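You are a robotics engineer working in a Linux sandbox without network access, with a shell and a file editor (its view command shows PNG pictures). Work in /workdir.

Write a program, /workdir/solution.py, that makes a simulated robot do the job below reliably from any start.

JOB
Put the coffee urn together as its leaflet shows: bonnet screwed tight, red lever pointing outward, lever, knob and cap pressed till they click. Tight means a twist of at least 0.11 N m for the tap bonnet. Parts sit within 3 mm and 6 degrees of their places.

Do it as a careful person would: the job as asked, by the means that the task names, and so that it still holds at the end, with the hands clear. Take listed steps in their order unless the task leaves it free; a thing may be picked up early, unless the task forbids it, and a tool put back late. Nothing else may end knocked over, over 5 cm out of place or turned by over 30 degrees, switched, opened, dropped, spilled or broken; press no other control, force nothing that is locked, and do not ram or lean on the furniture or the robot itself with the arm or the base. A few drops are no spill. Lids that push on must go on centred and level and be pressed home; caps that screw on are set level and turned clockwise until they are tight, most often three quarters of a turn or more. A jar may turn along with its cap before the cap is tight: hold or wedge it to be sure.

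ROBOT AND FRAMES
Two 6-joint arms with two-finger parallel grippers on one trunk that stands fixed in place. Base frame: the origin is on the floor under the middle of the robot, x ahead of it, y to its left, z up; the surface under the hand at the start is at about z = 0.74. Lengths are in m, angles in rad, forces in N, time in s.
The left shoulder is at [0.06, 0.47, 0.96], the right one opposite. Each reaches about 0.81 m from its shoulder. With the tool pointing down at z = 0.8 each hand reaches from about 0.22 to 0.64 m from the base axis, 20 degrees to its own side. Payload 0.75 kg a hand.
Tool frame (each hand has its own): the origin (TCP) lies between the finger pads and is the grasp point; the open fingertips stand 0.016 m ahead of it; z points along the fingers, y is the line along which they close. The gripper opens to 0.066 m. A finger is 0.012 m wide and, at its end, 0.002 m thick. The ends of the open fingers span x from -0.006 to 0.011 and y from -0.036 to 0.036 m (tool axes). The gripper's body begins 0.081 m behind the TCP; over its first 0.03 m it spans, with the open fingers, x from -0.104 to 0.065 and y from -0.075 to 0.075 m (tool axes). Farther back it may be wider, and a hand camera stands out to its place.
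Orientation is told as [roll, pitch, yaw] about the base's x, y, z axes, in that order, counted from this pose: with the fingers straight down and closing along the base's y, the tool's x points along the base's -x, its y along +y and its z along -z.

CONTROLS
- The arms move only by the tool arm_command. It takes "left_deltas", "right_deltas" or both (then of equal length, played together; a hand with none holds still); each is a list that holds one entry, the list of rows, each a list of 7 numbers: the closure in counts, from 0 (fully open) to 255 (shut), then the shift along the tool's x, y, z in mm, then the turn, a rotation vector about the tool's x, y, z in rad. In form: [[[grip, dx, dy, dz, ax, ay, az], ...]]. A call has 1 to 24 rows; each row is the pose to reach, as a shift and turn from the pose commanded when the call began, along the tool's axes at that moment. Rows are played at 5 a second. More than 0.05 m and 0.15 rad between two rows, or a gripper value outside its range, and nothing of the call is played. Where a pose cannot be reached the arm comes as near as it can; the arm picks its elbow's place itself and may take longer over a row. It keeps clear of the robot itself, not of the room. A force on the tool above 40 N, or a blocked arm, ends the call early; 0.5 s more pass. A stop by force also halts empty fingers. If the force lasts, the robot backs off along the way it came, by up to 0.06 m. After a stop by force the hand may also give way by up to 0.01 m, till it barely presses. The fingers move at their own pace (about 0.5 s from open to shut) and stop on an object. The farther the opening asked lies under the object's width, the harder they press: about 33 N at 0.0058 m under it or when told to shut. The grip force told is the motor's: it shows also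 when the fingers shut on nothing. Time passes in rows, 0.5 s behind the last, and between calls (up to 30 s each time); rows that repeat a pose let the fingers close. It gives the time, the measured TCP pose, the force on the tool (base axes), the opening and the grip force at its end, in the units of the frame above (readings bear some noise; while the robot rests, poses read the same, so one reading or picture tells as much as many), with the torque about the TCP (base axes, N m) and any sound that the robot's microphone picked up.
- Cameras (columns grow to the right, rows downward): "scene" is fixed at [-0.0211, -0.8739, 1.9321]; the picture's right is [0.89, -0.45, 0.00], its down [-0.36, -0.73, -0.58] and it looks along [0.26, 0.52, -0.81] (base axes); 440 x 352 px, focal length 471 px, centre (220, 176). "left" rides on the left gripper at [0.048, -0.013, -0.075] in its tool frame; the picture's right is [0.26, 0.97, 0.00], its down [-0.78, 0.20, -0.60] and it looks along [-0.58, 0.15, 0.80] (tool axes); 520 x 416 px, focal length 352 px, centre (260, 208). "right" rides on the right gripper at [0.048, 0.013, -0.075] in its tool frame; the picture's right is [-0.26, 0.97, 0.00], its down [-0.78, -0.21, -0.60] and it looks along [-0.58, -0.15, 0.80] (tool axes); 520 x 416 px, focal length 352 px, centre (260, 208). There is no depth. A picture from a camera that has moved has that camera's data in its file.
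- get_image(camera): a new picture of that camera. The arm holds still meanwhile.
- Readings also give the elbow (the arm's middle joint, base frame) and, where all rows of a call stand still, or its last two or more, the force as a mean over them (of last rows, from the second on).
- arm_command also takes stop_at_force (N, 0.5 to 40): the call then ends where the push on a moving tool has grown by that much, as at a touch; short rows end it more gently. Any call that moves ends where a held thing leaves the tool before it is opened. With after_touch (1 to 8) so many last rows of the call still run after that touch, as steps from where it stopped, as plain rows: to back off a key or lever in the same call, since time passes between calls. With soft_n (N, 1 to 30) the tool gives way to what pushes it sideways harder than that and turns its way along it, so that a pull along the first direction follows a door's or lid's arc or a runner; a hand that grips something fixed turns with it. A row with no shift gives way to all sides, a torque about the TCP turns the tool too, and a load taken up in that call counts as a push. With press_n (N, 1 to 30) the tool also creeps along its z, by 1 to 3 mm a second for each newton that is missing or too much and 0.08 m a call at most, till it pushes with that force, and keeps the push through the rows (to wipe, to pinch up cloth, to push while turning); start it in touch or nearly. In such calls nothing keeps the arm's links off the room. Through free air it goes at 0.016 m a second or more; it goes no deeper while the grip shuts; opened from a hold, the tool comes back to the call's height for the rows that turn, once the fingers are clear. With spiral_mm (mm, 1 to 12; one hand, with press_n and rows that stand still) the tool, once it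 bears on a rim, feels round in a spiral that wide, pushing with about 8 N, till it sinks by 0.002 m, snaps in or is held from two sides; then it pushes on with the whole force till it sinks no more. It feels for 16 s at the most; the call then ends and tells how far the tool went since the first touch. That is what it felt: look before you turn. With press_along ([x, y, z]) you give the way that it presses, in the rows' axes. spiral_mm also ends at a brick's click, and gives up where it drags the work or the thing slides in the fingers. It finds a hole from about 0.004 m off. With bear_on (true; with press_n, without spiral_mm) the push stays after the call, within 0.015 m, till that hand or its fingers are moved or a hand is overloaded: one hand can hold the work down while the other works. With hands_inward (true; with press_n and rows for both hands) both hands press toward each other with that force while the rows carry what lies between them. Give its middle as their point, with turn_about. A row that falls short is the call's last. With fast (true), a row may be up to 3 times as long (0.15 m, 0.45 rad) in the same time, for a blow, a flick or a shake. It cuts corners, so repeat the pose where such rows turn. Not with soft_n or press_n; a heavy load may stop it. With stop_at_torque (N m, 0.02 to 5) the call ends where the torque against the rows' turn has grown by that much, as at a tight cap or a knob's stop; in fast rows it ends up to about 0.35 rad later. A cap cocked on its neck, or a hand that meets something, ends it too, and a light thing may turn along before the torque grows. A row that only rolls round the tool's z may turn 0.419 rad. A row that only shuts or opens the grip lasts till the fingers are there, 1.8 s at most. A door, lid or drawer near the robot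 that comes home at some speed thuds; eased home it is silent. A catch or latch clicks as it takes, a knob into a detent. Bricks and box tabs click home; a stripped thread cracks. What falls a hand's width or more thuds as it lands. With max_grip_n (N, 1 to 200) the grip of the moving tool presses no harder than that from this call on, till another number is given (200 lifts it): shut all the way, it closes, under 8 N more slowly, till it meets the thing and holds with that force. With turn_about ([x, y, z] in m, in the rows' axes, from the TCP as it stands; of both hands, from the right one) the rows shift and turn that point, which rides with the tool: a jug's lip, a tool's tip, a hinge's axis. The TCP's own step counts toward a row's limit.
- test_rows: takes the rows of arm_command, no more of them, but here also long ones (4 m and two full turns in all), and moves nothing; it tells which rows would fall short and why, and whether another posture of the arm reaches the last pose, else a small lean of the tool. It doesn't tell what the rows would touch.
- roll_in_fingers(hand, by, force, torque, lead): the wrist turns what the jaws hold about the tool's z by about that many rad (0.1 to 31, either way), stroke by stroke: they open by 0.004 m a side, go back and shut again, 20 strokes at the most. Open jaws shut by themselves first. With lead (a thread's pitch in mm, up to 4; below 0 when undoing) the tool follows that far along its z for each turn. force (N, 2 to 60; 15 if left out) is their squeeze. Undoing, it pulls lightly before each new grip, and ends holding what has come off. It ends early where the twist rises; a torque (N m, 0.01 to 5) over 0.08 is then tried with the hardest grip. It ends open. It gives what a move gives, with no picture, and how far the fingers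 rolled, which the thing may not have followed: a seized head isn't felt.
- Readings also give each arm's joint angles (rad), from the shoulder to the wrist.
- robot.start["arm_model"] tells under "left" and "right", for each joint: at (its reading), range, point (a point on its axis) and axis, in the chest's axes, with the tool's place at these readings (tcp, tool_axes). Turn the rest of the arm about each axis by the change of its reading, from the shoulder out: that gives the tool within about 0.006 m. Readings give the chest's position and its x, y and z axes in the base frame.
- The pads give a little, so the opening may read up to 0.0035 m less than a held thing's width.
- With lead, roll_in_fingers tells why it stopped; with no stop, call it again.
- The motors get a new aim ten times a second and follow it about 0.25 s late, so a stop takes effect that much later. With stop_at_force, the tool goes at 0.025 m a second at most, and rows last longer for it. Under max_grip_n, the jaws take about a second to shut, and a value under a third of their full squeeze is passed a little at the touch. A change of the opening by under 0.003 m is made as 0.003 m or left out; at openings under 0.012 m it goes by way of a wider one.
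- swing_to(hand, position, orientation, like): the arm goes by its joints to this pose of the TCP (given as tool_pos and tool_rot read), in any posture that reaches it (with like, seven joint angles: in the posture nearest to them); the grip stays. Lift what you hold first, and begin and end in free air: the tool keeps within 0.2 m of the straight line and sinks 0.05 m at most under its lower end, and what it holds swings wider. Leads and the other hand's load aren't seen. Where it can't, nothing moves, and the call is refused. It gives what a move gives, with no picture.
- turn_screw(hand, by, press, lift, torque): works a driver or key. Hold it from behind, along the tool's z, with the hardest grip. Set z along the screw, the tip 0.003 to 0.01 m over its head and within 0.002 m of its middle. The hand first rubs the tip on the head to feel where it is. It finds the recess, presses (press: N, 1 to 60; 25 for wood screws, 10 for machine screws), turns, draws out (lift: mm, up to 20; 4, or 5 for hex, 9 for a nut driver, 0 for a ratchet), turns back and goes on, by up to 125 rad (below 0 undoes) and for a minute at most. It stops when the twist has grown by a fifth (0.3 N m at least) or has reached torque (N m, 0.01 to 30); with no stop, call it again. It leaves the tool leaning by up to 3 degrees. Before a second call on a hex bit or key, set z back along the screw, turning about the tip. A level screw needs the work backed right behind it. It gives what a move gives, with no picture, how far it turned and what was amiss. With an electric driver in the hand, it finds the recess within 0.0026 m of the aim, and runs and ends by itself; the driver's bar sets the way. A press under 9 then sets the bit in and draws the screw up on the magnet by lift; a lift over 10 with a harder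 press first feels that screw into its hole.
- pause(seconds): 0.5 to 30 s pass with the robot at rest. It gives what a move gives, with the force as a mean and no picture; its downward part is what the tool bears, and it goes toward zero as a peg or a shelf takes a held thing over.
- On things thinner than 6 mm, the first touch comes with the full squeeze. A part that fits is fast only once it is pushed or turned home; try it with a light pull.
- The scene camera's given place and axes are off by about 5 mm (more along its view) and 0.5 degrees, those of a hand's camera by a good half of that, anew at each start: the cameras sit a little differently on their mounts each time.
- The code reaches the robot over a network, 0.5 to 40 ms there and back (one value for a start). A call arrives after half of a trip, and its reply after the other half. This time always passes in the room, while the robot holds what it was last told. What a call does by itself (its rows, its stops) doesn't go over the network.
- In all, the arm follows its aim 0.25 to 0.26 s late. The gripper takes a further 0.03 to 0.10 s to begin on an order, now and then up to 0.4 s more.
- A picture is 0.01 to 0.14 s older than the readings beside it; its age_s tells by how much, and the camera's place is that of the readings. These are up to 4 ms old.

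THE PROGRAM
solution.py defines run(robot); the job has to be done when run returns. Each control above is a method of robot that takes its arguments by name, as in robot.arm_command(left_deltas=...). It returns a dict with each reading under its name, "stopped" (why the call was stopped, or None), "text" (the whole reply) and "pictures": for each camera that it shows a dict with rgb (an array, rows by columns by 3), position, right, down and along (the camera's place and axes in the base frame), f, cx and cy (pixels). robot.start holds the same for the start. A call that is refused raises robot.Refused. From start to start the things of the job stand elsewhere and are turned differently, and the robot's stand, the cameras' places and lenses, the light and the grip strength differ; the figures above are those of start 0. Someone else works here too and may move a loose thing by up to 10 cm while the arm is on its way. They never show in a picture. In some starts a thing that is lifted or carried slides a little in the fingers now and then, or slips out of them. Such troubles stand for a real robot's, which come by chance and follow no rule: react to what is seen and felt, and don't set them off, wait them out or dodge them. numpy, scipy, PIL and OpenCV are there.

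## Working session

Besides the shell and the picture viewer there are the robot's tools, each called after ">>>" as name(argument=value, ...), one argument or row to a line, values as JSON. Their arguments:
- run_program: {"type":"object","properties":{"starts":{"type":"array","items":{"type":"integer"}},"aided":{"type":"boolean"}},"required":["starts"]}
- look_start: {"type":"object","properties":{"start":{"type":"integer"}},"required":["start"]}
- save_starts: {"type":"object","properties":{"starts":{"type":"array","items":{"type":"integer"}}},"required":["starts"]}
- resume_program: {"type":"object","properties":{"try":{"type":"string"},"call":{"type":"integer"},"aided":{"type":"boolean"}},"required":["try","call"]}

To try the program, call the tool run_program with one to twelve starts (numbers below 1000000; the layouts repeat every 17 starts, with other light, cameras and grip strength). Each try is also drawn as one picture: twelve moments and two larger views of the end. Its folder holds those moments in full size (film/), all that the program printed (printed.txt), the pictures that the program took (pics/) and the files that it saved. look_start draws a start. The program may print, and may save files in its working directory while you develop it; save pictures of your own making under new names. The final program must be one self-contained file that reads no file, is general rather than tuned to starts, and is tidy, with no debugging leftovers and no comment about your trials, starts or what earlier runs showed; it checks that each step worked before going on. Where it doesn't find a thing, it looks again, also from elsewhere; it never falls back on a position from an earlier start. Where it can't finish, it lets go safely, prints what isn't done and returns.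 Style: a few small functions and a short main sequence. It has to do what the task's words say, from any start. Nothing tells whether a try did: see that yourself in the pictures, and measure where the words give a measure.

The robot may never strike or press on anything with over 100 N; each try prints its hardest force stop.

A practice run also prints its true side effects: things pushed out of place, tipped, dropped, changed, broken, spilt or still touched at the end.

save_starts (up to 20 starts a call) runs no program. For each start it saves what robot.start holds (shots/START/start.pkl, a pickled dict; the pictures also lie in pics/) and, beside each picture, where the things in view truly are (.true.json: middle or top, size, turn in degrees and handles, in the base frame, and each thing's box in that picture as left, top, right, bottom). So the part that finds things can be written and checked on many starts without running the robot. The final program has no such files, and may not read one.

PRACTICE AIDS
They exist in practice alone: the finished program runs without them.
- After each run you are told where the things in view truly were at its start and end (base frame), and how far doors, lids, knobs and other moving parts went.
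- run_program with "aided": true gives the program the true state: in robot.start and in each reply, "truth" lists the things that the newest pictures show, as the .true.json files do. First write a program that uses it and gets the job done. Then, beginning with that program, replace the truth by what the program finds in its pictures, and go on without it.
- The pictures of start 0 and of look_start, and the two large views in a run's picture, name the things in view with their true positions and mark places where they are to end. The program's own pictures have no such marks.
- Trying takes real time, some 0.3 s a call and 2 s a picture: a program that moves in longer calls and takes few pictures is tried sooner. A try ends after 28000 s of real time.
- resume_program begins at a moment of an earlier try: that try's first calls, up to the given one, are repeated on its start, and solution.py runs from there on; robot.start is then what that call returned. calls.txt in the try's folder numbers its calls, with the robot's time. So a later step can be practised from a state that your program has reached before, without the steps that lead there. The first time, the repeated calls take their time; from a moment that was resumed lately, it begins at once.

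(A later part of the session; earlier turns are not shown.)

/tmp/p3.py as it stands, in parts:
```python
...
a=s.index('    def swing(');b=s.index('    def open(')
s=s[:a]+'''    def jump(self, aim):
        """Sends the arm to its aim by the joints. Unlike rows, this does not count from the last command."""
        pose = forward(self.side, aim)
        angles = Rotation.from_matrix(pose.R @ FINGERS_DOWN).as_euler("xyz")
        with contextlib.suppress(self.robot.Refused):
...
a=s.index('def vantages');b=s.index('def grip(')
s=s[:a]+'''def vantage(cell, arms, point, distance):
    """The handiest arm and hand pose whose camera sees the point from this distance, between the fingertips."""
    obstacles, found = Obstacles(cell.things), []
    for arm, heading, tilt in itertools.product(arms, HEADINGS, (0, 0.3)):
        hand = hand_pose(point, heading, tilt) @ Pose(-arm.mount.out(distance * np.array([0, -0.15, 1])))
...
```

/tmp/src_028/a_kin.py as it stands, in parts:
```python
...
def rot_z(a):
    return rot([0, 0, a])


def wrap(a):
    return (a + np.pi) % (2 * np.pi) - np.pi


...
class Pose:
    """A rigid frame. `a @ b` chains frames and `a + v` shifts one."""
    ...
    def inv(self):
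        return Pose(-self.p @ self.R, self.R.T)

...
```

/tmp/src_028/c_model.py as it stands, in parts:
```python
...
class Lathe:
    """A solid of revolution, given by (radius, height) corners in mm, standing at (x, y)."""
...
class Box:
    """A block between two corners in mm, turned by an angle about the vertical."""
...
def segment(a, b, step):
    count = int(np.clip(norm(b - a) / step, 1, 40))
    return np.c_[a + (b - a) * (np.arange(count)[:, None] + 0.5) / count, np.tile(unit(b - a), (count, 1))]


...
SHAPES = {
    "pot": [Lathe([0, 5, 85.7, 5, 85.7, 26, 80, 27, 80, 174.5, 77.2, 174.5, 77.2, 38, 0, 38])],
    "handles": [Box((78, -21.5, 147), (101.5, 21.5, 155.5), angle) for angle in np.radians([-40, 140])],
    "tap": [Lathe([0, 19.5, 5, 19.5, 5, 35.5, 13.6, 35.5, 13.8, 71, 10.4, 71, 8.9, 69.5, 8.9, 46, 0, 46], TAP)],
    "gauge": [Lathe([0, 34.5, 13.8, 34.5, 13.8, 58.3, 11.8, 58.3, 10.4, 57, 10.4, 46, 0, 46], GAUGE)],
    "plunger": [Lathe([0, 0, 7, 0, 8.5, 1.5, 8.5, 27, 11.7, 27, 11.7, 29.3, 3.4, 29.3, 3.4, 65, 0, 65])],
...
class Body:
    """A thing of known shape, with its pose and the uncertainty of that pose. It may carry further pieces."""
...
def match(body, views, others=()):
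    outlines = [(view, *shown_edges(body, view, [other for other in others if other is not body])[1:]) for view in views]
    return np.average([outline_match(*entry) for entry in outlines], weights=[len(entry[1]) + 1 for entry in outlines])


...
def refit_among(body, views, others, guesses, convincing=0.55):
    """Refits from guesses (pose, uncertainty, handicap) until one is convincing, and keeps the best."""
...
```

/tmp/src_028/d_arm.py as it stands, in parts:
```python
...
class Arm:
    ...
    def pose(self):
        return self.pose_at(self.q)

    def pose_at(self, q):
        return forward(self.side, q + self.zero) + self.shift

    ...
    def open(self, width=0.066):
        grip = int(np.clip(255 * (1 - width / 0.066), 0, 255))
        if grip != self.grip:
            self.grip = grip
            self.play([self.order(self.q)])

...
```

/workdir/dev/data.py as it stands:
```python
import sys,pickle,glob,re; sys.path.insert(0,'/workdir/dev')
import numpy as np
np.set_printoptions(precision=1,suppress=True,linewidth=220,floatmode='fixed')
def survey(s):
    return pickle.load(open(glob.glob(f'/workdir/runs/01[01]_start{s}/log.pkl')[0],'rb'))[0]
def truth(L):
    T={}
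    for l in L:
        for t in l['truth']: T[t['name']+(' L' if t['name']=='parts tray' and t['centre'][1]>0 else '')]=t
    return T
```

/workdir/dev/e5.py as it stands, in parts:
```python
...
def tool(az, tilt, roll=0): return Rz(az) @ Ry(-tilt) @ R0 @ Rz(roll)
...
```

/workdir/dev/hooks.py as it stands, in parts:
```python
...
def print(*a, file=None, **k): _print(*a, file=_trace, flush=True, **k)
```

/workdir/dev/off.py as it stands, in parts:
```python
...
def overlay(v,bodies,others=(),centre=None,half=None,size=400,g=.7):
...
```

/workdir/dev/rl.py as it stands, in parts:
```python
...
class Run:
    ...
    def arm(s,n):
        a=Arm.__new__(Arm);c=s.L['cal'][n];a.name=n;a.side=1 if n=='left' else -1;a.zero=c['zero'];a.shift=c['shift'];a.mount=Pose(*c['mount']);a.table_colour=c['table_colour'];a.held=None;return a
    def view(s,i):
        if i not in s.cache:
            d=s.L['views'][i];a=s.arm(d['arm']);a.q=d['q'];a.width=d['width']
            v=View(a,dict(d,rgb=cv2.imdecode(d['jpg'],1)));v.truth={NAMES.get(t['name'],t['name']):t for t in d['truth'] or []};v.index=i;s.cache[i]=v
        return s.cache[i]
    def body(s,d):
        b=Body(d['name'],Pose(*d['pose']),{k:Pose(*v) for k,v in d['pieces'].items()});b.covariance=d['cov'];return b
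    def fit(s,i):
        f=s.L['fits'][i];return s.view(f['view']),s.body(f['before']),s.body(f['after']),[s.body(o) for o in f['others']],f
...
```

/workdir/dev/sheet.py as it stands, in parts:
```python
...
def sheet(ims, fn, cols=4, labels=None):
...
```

```bash
cd /workdir/dev; cat rl.py; cat /tmp/lev.py; cat off.py; cat t39.py
```

```text
from off import *
load('defg')
class Run:
    def __init__(s,name):
        s.dir=sorted(glob.glob(f'/workdir/runs/{name}*'))[-1];s.L=pickle.load(open(s.dir+'/log.pkl','rb'));s.cache={}
    def arm(s,n):
        a=Arm.__new__(Arm);c=s.L['cal'][n];a.name=n;a.side=1 if n=='left' else -1;a.zero=c['zero'];a.shift=c['shift'];a.mount=Pose(*c['mount']);a.table_colour=c['table_colour'];a.held=None;return a
    def view(s,i):
        if i not in s.cache:
            d=s.L['views'][i];a=s.arm(d['arm']);a.q=d['q'];a.width=d['width']
            v=View(a,dict(d,rgb=cv2.imdecode(d['jpg'],1)));v.truth={NAMES.get(t['name'],t['name']):t for t in d['truth'] or []};v.index=i;s.cache[i]=v
        return s.cache[i]
    def body(s,d):
        b=Body(d['name'],Pose(*d['pose']),{k:Pose(*v) for k,v in d['pieces'].items()});b.covariance=d['cov'];return b
    def fit(s,i):
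        f=s.L['fits'][i];return s.view(f['view']),s.body(f['before']),s.body(f['after']),[s.body(o) for o in f['others']],f
    def show(s,i,size=390,which='after',full=False):
        v,b0,b1,o,f=s.fit(i);b=b1 if which=='after' else b0
        if full or 'urn' in b.pieces: im=cv2.resize(overlay(v,[b],o),(size,size*4//5),interpolation=cv2.INTER_AREA)
        else:
            P=b.edges(v,o)[0];P=P if len(P) else b.pose.p[None];c=(P.max(0)+P.min(0))/2;im=overlay(v,[b],o,c,max(.018,.6*norm(P.max(0)-P.min(0))),size)
        return im,f"{i} {f['tag'][-8:]} {list(b.pieces)[-1]} {f['quality']:.2f}"
    def raw(s,i,size=390): return cv2.resize(gam(s.view(i).rgb)[::-1,::-1],(size,size*4//5),interpolation=cv2.INTER_AREA),f'v{i}'
if __name__=='__main__':
    r=Run(sys.argv[1]);A=sys.argv[2:];size=520 if len(A)<=3 else 390 if len(A)<=8 else 310
    o=[r.raw(int(a[1:]),size) if a[0]=='v' else r.show(int(a[1:]),size,full=True) if a[0]=='F' else r.show(int(a[1:]),size,'before') if a[0]=='b' else r.show(int(a),size) for a in A]
    sheet([x[0] for x in o],'/workdir/view/a.png',min(len(A),1560//size),[x[1] for x in o])
import glob,re,sys
name=sys.argv[1]
for d in sorted(sum((glob.glob(f'/workdir/runs/{r}_*') for r in sys.argv[2:]),[])):
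    L=[l.rstrip() for l in open(d+'/trace.txt') if '  fit' not in l];on=False;out=[];p=[]
    def flush():
        if p: out.append('P'+'>'.join(f'{a}:{b}' for a,b in ([p[0]]+p[-2:] if len(p)>2 else p)));p.clear()
    for l in L:
        if l.startswith('=='): on=l.split()[1]==name; flush()
        if not on: continue
        m=re.match(r'  push (\w) (\d+) left \[\s*(\S+)\s+(\S+)\s+(\S+)\]',l)
        if m: p.append((m[2],m[5]));continue
        if 'TEXT' in l and 'snap' in l: out.append('SNAP');continue
        flush()
        if l.startswith(' route'): out.append(' '.join(l.split()[1:5]))
        elif l.startswith(' INSPECT'): out.append('I('+l.split()[3]+' '+' '.join(re.findall(r'TRUE v\d+ d(\[.*?\]) tilt (\d+) yaw (\S+)',l)[0])+')')
        elif l.startswith((' TAMP',' AGAIN')): out.append(l.strip())
        elif l.startswith(' grip'): out.append(l.split()[2])
        elif l.startswith(' engaged'): out.append(l.split()[1])
        elif not l.startswith((' ','==','STOCK')): out.append('!!'+l[:40])
    print(d[-11:],' '.join(out)[:420])
from data import *; from sheet import *
import glob,time
def load(*parts):
    g=sys._getframe(1).f_globals
    for f in sorted(glob.glob('/workdir/src/*.py')):
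        if f.split('/')[-1][0] in parts[0]: exec(compile(open(f).read(),f,'exec'),g)
load('abc')
class FakeArm:
    def __init__(s,name):
        s.name=name;s.side=1 if name=='left' else -1;s.zero=np.zeros(6);s.shift=np.zeros(3);s.mount=nominal_mount(s.side)
    def take(s,r):
        n=s.name;s.read=Pose(r[n+'_tool_pos'],Rotation.from_euler('xyz',r[n+'_tool_rot']).as_matrix()@FINGERS_DOWN);s.q=inverse(s.side,s.read,np.delete(r[n+'_joint angles'],2));s.width=r[n+'_gripper_width']
    def pose_at(s,q): return forward(s.side,q+s.zero)+s.shift
def views_of(L,arm):
    V=[]
    for l in L:
        if l['arm']==arm.name: arm.take(l['r']);V.append(View(arm,l['pic']))
    return V
def dots(im,uv,col=(255,255,0),scale=1,rad=0):
    for u,v in uv:
        if abs(u)<5000 and abs(v)<5000: cv2.circle(im,(int(round((u+.5)*scale-.5)),int(round((v+.5)*scale-.5))),rad,col,-1)

def calibrated(L,n):
    a=FakeArm(n);V=views_of(L,a);calibrate_mount(a,V);calibrate_colour(a,V)
    for v in V: v.place();v.mask_fingers()
    return a,V,calibrate_arm(a,V)
def cached(s):
    import os
    L=survey(s);fn=f'/tmp/cal{s}.pkl';out={}
    if not os.path.exists(fn):
        d={}
        for n in('right','left'):
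            a,V,t=calibrated(L,n);d[n]=(a.zero,a.shift,a.mount.p,a.mount.R,a.table_colour,t.p,t.R)
        pickle.dump(d,open(fn,'wb'))
    for n,d in pickle.load(open(fn,'rb')).items():
        a=FakeArm(n);a.zero,a.shift,a.mount,a.table_colour=d[0],d[1],Pose(d[2],d[3]),d[4];out[n]=(a,views_of(L,a),Pose(d[5],d[6]))
    return out,truth(L)
NAMES={'coffee urn':'urn','tap plunger':'plunger','tap spring':'spring','tap bonnet':'bonnet','tap lever':'lever','gauge seal':'seal','gauge tube':'tube','gauge cap':'cap','pump tube':'pump','grounds basket':'basket','water spreader':'spreader','urn lid':'lid','sight knob':'knob','parts tray':'right tray','parts tray L':'left tray'}
def true_pose(t):
    n=t['name'];R=rot_z(np.radians(t['yaw']-90));p=np.r_[t['centre'][:2],t['foot_top_z'][0]]
    if n=='coffee urn': p=p+R@[-.027,-.026,0]
    if n=='tap lever': p=p+R@[-.0165,0,0]
    if n=='parts tray': R=rot_z(np.radians(t['yaw']+90))
    return Pose(p,R)
def overlay(v,bodies,others=(),centre=None,half=None,size=400,g=.7):
    if centre is None: M=np.array([[-1.,0,519],[0,-1,415]]);wh=(520,416);k=1
    else:
        c=v.pixels(centre);k=size/2/(v.f*half/v.camera.into(centre)[2]);M=np.array([[-k,0,size/2+c[0]*k],[0,-k,size/2+c[1]*k]]);wh=(size,size)
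    im=cv2.warpAffine(gam(v.rgb,g),M,wh,flags=cv2.INTER_CUBIC)
    for b in bodies:
        uv=v.pixels(b.edges(v,[o for o in others if o is not b],3.5)[0]);dots(im,uv[v.shows(uv)]@M[:,:2].T+M[:,2],rad=1)
    return im
# replay the first two check_hold fits of a part with the present shapes
from rl import *
name=sys.argv[1]
for d in sorted(sum((glob.glob(f'/workdir/runs/{r}_*/log.pkl') for r in sys.argv[2:]),[])):
    r=Run(d.split('/')[-2]);F=[i for i,f in enumerate(r.L['fits']) if f['tag']=='check_hold*' and name in f['after']['pieces']];out=[];hold=None
    for a,b in list(zip(F[::2],F[1::2]))[:2]:
        v,b0,b1,o,f=r.fit(a);_,w0,w1,_,g=r.fit(b)
        if hold is None: hold=v.tool.inv()@b0.pose
        p=b0.pose=w0.pose=v.tool@hold
        qa=refit(b0,[v],o);qb=refit(w0,[v],o)
        out.append(f"{qa:.2f}/{qb:.2f} (was {f['quality']:.2f}/{g['quality']:.2f}) {((b0.pose.p-p.p)*1e3).round().astype(int)}{((w0.pose.p-p.p)*1e3).round().astype(int)}")
    print(d.split('/')[-2][-3:],' | '.join(out))
```

```bash
cd /workdir/dev; python3 rl.py 028_start139 146 148 150 151 156 159 164 166
```

```text
(no output)
```

View /workdir/view/a.png

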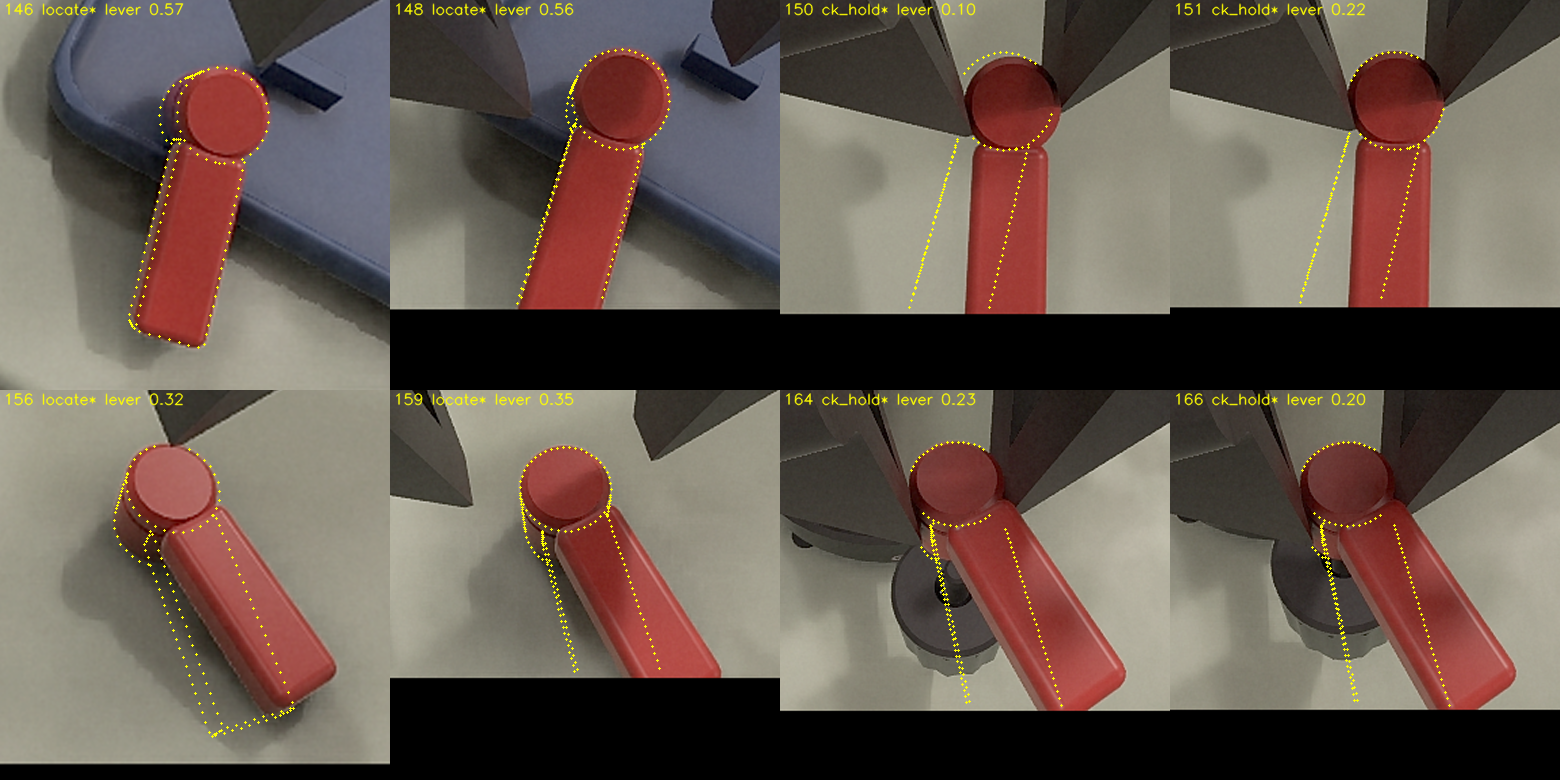

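```bash
cd /workdir/dev; cat > t43.py <<'E'
# lever yaw budget: in-hand estimate vs truth before the push, hand yaw at the click, final truth
from rl import *
import re
for d in sorted(sum((glob.glob(f'/workdir/runs/{r}_*/log.pkl') for r in sys.argv[1:]),[])):
    r=Run(d.split('/')[-2]);L=r.L
    G=[i for i,f in enumerate(L['fits']) if f['tag']=='glance' and any('lever' in o['pieces'] for o in f['others'] if o['name']=='lever')]
    if not G: continue
    f=L['fits'][G[0]];site=r.body(f['after']);lev=r.body([o for o in f['others'] if o['name']=='lever'][0]);v=r.view(f['view'])
    hold=v.tool.inv()@lev.pose;t=L['views'][f['view']]['t'];tr=v.truth
    qs=[round(L['fits'][i]['quality'],2) for i in range(G[0]-3,G[0]) if L['fits'][i]['tag']=='check_hold*' and L['fits'][i]['view']==f['view']]
    est=np.degrees(wrap(lev.pose.yaw-site.pose.yaw));true=tr['lever']['yaw']-tr['urn']['yaw'] if 'lever' in tr and 'urn' in tr else np.nan
    M=[m for m in L['moves'] if m['arm']==v.arm.name and m['t']>t];ys=[];click=None
    for m in M:
        if m['held']!='lever': break
        ys.append(np.degrees(wrap((v.arm.pose_at(m['q'])@hold).yaw-site.pose.yaw)))
        if any('snap' in e for e in m['extra']): click=len(ys)-1
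    txt=open(r.dir+'/trace.txt').read();I=re.findall(r'INSPECT lever True.*?yaw (\S+) fast.*?TRUE.*?yaw (\S+) urn',txt)
    print(d.split('/')[-2][-8:],qs,f'est {est:.1f} true {wrap(np.radians(true))*57.3:.0f} | low {ys[min(6,len(ys)-1)]:.1f}', 'click',None if click is None else np.round(ys[click-2:click+1],1),'final',I[:1],I[-1:])
E
python3 t43.py 022 023 027 028
```

```text
_start68 [np.float64(0.54), np.float64(0.54)] est -0.0 true 0 | low -0.1 click None final [('-2', '-1')] [('-1', '-3')]
_start69 [np.float64(0.48), np.float64(0.5)] est -0.8 true -1 | low -0.0 click None final [('-2', '0')] [('-0', '-1')]
_start71 [np.float64(0.58), np.float64(0.58)] est 0.5 true 1 | low 0.3 click [-0.1 -0.2 -0.2] final [('1', '1')] [('1', '1')]
_start72 [np.float64(0.53), np.float64(0.53)] est 0.4 true 2 | low -0.2 click [-0.3 -0.2 -0.4] final [('-0', '0')] [('-0', '0')]
_start73 [np.float64(0.5), np.float64(0.5)] est 0.4 true 1 | low -0.1 click [-0.3 -0.2 -0.3] final [('-1', '1')] [('-1', '1')]
_start74 [np.float64(0.54), np.float64(0.54)] est 0.6 true 2 | low 0.3 click [ 0.0  0.0 -0.1] final [('2', '2')] [('2', '2')]
_start77 [np.float64(0.55), np.float64(0.56)] est 0.1 true -1 | low -0.1 click None final [('-3', '-3')] [('-4', '-3')]
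_start70 [np.float64(0.42), np.float64(0.5)] est 0.5 true 2 | low 0.1 click [0.2 0.2 0.2] final [('2', '1')] [('2', '1')]
_start76 [np.float64(0.49), np.float64(0.5)] est 1.5 true 1 | low -0.1 click None final [('-1', '-2')] [('-0', '-53')]
_start78 [np.float64(0.59), np.float64(0.58)] est -0.4 true -1 | low 0.2 click None final [('1', '0')] [('-2', '-2')]
_start79 [np.float64(0.58), np.float64(0.58)] est 0.1 true -2 | low -0.1 click [-0.0 -0.1 -0.3] final [('-2', '-2')] [('-2', '-2')]
_start80 [np.float64(0.53), np.float64(0.56)] est -0.3 true -2 | low -0.1 click [-0.2 -0.3 -0.1] final [('-3', '-3')] [('-3', '-3')]
_start81 [np.float64(0.56), np.float64(0.58)] est 0.8 true -2 | low 0.0 click [-0.1 -0.1  0.0] final [('-2', '-3')] [('-2', '-3')]
_start82 [np.float64(0.51), np.float64(0.51)] est 0.4 true 1 | low 0.0 click [-0.5 -0.6 -0.7] final [('1', '0')] [('1', '0')]
_start84 [np.float64(0.59), np.float64(0.59)] est 0.2 true 1 | low 0.1 click [0.2 0.2 0.2] final [('1', '1')] [('1', '1')]
_start88 [np.float64(0.55), np.float64(0.55)] est -0.1 true 2 | low 0.1 click None final [('1', '3')] [('3', '4')]
_start92 [np.float64(0.47), np.float64(0.48)] est -0.1 true 2 | low 0.0 click [-0.2 -0.4 -0.5] final [('1', '1')] [('1', '1')]
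_start94 [np.float64(0.54), np.float64(0.59)] est 1.6 true 1 | low -0.0 click [0.1 0.3 0.2] final [('-1', '0')] [('-1', '0')]
start124 [np.float64(0.52), np.float64(0.52)] est 0.1 true 1 | low 0.0 click [-0.2 -0.3 -0.3] final [('2', '2')] [('2', '2')]
start125 [np.float64(0.54), np.float64(0.55)] est 0.2 true 1 | low -0.0 click [-0.0 -0.0 -0.0] final [('2', '1')] [('2', '1')]
start126 [np.float64(0.44), np.float64(0.44)] est 0.6 true 6 | low -0.2 click [-0.1 -0.2 -0.4] final [('3', '5')] [('3', '5')]
start127 [np.float64(0.44), np.float64(0.46)] est 0.9 true 1 | low -0.1 click [-0.9 -0.7 -0.6] final [('-1', '-2')] [('-1', '-2')]
start128 [np.float64(0.53), np.float64(0.55)] est -0.0 true 0 | low -0.1 click [-0.1 -0.1  0.2] final [('-0', '0')] [('-0', '0')]
start129 [np.float64(0.53), np.float64(0.55)] est -0.3 true -1 | low -0.0 click [-0.1 -0.1 -0.1] final [('-1', '-1')] [('-1', '-1')]
start130 [np.float64(0.44), np.float64(0.52)] est -0.0 true 1 | low -0.1 click [-0.2 -0.3 -0.6] final [('0', '1')] [('0', '1')]
start131 [np.float64(0.56), np.float64(0.56)] est -0.3 true -2 | low -0.0 click [-0.0 -0.0  0.2] final [('-3', '-3')] [('-3', '-3')]
start132 [np.float64(0.55), np.float64(0.55)] est 0.0 true 0 | low 0.0 click [0.3 0.6 0.6] final [('-0', '0')] [('-0', '0')]
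start139 [np.float64(0.2), np.float64(0.22)] est -0.6 true 17 | low 0.1 click [-0.2 -0.2 -0.1] final [('16', '17')] [('-1', '-1')]
start143 [np.float64(0.47), np.float64(0.48)] est 1.1 true 5 | low 0.1 click [-0.6 -0.5 -0.5] final [('-1', '0')] [('-1', '0')]
```

```bash
cd /workdir/dev; cat > t44.py <<'E'
from rl import *
ims=[]
for n in sys.argv[1:]:
    r=Run(n);L=r.L
    G=[i for i,f in enumerate(L['fits']) if f['tag']=='glance' and any(o['name']=='lever' for o in f['others'])][0]
    f=L['fits'][G];v=r.view(f['view']);O=[r.body(o) for o in f['others']];lev=[o for o in O if o.name=='lever'][0]
    ims.append(overlay(v,[lev],O,lev.middle,.03,390))
sheet(ims,'/workdir/view/a.png',4,sys.argv[1:])
E
python3 t44.py 027_start126 028_start143 023_start80 023_start81 027_start131 023_start88 022_start74 027_start128
```

```text
(no output)
```

View /workdir/view/a.png

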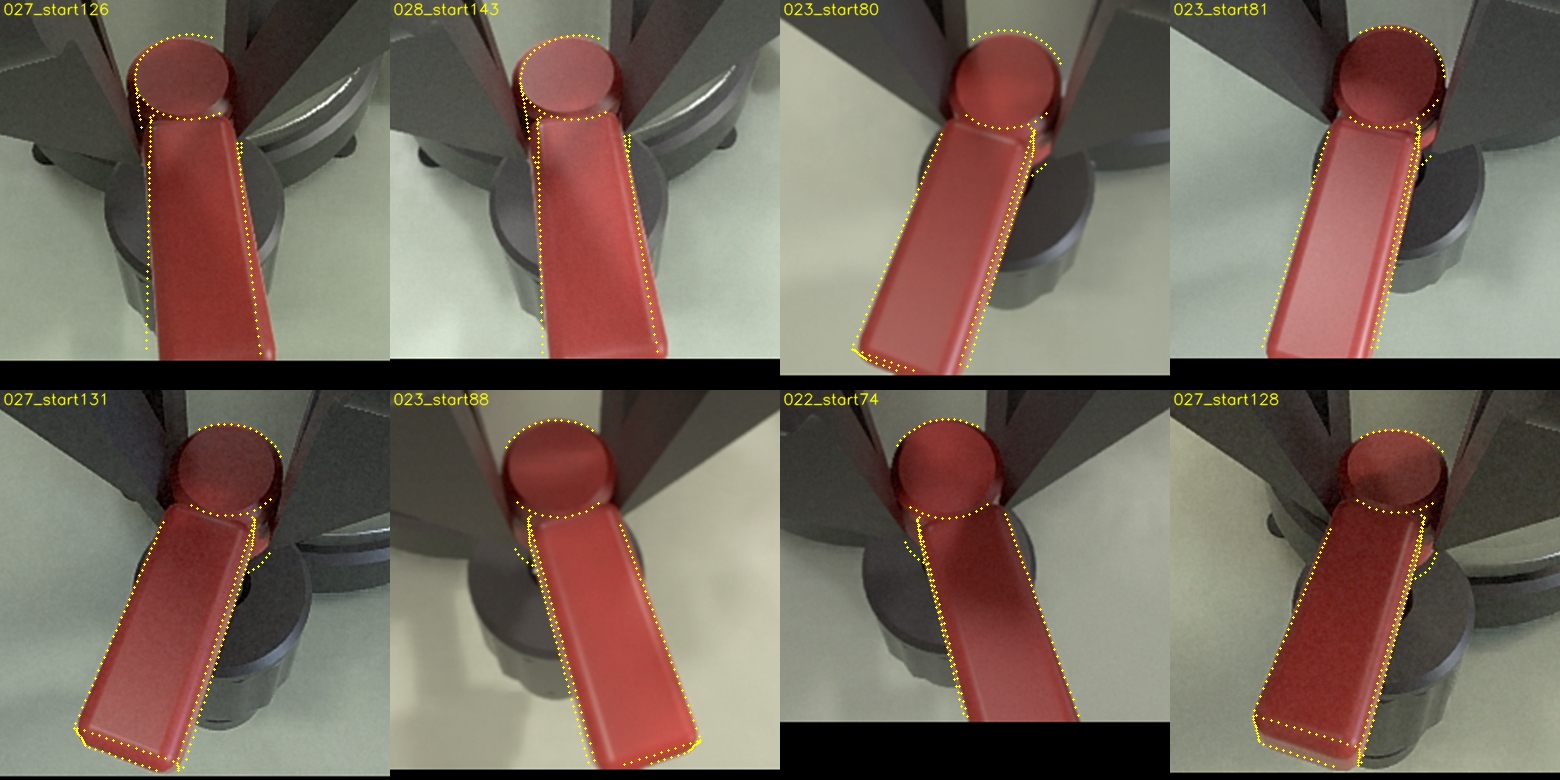

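```bash
cd /workdir/dev; cat > t45.py <<'E'
# lever in-hand yaw with shape variants
from rl import *
import itertools
D=[]
for d in sorted(sum((glob.glob(f'/workdir/runs/{r}_*/log.pkl') for r in ('022','023','027','028')),[])):
    r=Run(d.split('/')[-2]);L=r.L
    G=[i for i,f in enumerate(L['fits']) if f['tag']=='glance' and any(o['name']=='lever' for o in f['others'])]
    if not G: continue
    F=[i for i,f in enumerate(L['fits'][:G[0]]) if f['tag']=='check_hold*' and 'lever' in f['after']['pieces']][-4:]
    site=r.body(L['fits'][G[0]]['after']);items=[]
    for a in F[::2]:
        v,b0,b1,o,f=r.fit(a);items.append((v,b0,r.fit(a+1)[1].covariance,o))
    tr=v.truth
    if 'lever' in tr and 'urn' in tr: D.append((d.split('/')[-2][-3:],items,site,np.degrees(wrap(np.radians(tr['lever']['yaw']-tr['urn']['yaw'])))))
    del r,L
class Bar(Box):
    def outline(self, eye, step):
        corners = np.array(list(itertools.product((-1, 1), repeat=3)))
        return np.vstack([segment(a * self.half, b * self.half, step) for a, b in itertools.combinations(corners, 2) if (a != b).sum() == 1 and ((a==b)&(a*eye>self.half)).sum()==1])
hub0=[0, 0, 9, 0, 9, 19.8, 0, 19.8];hub1=[0,0,9,0,9,18.6,7.8,19.8,0,19.8]
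V={'old':(hub0,Box((6.5,-6.5,9),(41,6.5,17.9))),'A':(hub1,Box((6.5,-6.1,9.4),(40.7,6.1,17.5))),'B':(hub1,Bar((6.5,-6.1,9.4),(40.7,6.1,17.5))),'C':(hub1,Bar((6.5,-5.8,9.6),(40.7,5.8,17.3))),'D':(hub1,Bar((6.5,-6.3,9.2),(41,6.3,17.7)))}
for k,(h,b) in V.items():
  for yaws in ([],[-4,4,-8,8,-13,13,-19,19,-26,26]):
    SHAPES['lever']=[Lathe(h),b];E=[];Q=[];t0=time.time()
    for n,items,site,true in D:
        hold=None
        for v,b0,wide,o in items:
            p=Body('lever',b0.pose if hold is None else v.tool@hold)
            refit_among(p,[v],o,[(p.pose,b0.covariance,0),(p.pose,wide,.05)]+[(p.pose@Pose(R=rot_z(np.radians(y))),wide,.05) for y in yaws],convincing=1)
            hold=v.tool.inv()@p.pose
        E.append(true-np.degrees(wrap(p.pose.yaw-site.pose.yaw)));Q.append(match(p,[v],o))
    E=np.array(E);ok=np.abs(E)<10
    print(k,len(yaws),f'rms {np.sqrt(np.mean(E[ok]**2)):.2f} q {np.mean(Q):.3f} min {np.min(Q):.2f}',np.round(E).astype(int).tolist(),f'{time.time()-t0:.0f}s',flush=True)
E
python3 t45.py
```

```text
old 0 rms 1.79 q 0.516 min 0.20 [0, 0, 0, 2, 1, 1, -1, 1, -1, -1, -2, -2, -3, 1, 1, 2, 2, -1, 1, 1, 5, 0, 0, -1, 0, -2, 0, 17, 5] 11s
old 10 rms 1.13 q 0.543 min 0.49 [1, 1, 0, 1, 1, 1, -1, 1, -1, -1, -2, -2, -3, 1, 1, 2, 0, -1, 1, 1, 1, -1, 0, -1, 0, 0, 0, 1, 1] 81s
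A 0 rms 1.62 q 0.487 min 0.29 [0, 0, 1, 2, 1, 1, -2, 2, 1, -1, -2, -2, -1, 1, 1, 2, 1, 1, 1, 1, 3, 0, 0, -1, 1, -2, 0, 18, 5] 14s
A 10 rms 1.47 q 0.513 min 0.43 [2, 1, 1, 2, 1, 1, -2, 2, -1, -1, -2, -2, -3, 1, 1, 2, 1, -1, 1, 1, 1, -1, 0, -1, 1, -2, 0, 2, 1] 98s
B 0 rms 1.86 q 0.516 min 0.33 [1, 0, 1, 2, 0, 1, -1, 0, 0, -1, -3, -2, -2, 1, 1, 2, 1, -1, 1, 1, 3, -1, 1, -1, -1, -1, 0, 18, 7] 12s
B 10 rms 1.30 q 0.534 min 0.48 [1, 0, 1, 2, 0, 1, -1, 0, -1, -1, -3, -2, -2, 1, 1, 2, 1, -1, 1, 1, 1, -1, 1, -1, -1, -1, 0, 2, 0] 88s
C 0 rms 1.95 q 0.501 min 0.34 [1, 0, 1, 3, 0, 2, -1, 1, 1, -1, -3, -2, 0, 1, 1, 1, 2, 2, -1, 1, 3, 0, 1, -1, 0, -2, 0, 15, 7] 11s
C 10 rms 1.50 q 0.518 min 0.45 [2, 0, 1, 3, 0, 0, -1, 1, 0, -1, -3, -2, -3, 1, 1, 1, 2, 2, -1, 1, 2, -1, 1, -1, 0, -2, 0, 0, 2] 84s
D 0 rms 2.01 q 0.522 min 0.33 [1, 0, 1, 2, 0, 1, -1, -1, -1, -1, -3, -3, -3, 0, 1, 2, 2, 0, 1, 1, 4, -1, 0, -1, 0, -2, 1, 18, 7] 11s
D 10 rms 1.33 q 0.547 min 0.47 [1, 0, 1, 2, 0, 1, -1, -1, -1, -1, -3, -3, -3, 0, 1, 2, 2, 0, 1, 1, 1, -1, 0, 0, 0, -1, 1, 2, 1] 86s
```

```bash
cd /workdir; diff -r src /tmp/src_028 && echo same; cat dev/sub.py; grep -n "posture\|like" src/*.py | cut -c1-190
```

```text
same
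def sub(p,*pairs):
    p='/workdir/'+p;s=open(p).read()
    for a,b in pairs:
        assert a in s,(p,a)
        s=s.replace(a,b)
    open(p,'w').write(s)
src/a_kin.py:136:def inverse(side, pose, like=np.zeros(6)):
src/a_kin.py:137:    """Joint angles for a pose, with the elbow up and the forearm rolled much like `like`. Out of reach, the arm is stretched."""
src/a_kin.py:144:    if abs(wrap(roll - like[3])) > np.pi / 2:
src/b_view.py:80:        """Distance along each normal to the likeliest edge, and a weight for it."""
src/c_model.py:201:    unlikely = (grid**2 / variances).sum(1)
src/c_model.py:202:    shifts, score = grid[unlikely < 10] @ axes.T, -0.005 * unlikely[unlikely < 10]
src/d_arm.py:34:    def joints(self, pose, like=np.zeros(6)):
src/d_arm.py:35:        return inverse(self.side, pose + -self.shift, like) - self.zero
src/d_arm.py:92:        """Sends the arm to its aim by the joints. Unlike rows, this does not count from the last command."""
src/d_arm.py:97:                                          like=np.insert(aim, 2, 0).tolist()))
src/e_plan.py:288:    """The best route for a part. One that lies and is alike at both ends may be taken either way up."""
src/f_find.py:77:        """The score and pose of the likeliest place and attitude for the body."""
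src/g_cell.py:45:    def travel(self, arm, goal, posture):
src/g_cell.py:46:        """Takes the hand to its goal, in a posture like the one in which it is going to work."""
src/g_cell.py:47:        other, end = self.other(arm), arm.joints(goal, posture)
src/g_cell.py:73:    def reachable(self, arm, pose, posture):
src/g_cell.py:74:        q = arm.joints(pose, posture)
src/g_cell.py:75:        return joint_room(q) > 0 and np.abs(q - posture).max() < 1.2 and self.obstacles(arm).room(arm, q, arm.width) > 1.5
src/h_moves.py:8:def aside(cell, arm, hand, posture):
src/h_moves.py:13:        poses.append(next((pose for pose in tries if cell.reachable(arm, pose, posture)), hand))
src/h_moves.py:40:def look_around(cell, arm, hand, posture):
src/h_moves.py:43:    first, second = aside(cell, arm, hand, posture)
src/h_moves.py:44:    cell.travel(arm, first, posture)
src/h_moves.py:88:    posture = arm.joints(hand)
src/h_moves.py:89:    above = behind(hand) if cell.reachable(arm, behind(hand), posture) else stand_off(hand)
src/h_moves.py:90:    cell.travel(arm, max(aside(cell, arm, above, posture), key=lambda pose: norm(pose.p - above.p)), posture)
src/h_moves.py:178:def scout(cell, arm, hand, posture, guides, parts=()):
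src/h_moves.py:183:    hand = next((pose for pose in poses if cell.reachable(arm, pose, posture)), None)
src/h_moves.py:186:    views = look_around(cell, arm, hand, posture)
src/i_steps.py:12:        self.site = self.rest = self.posture = None
src/i_steps.py:17:        self.posture = self.arm.joints(self.place(fit.seat + fit.drop) @ self.route.grasp)
src/i_steps.py:23:        hand, posture = self.place(height) @ self.route.grasp, self.posture
src/i_steps.py:26:            posture = self.arm.joints(hand)
src/i_steps.py:27:        self.site, self.rest, views = scout(self.cell, self.arm, hand, posture, fit.guides, parts)
src/i_steps.py:64:    job.cell.travel(arm, job.hand(job.fit.arrive), job.posture)
src/i_steps.py:220:    job.cell.travel(arm, stand_off(hand), job.posture)
```

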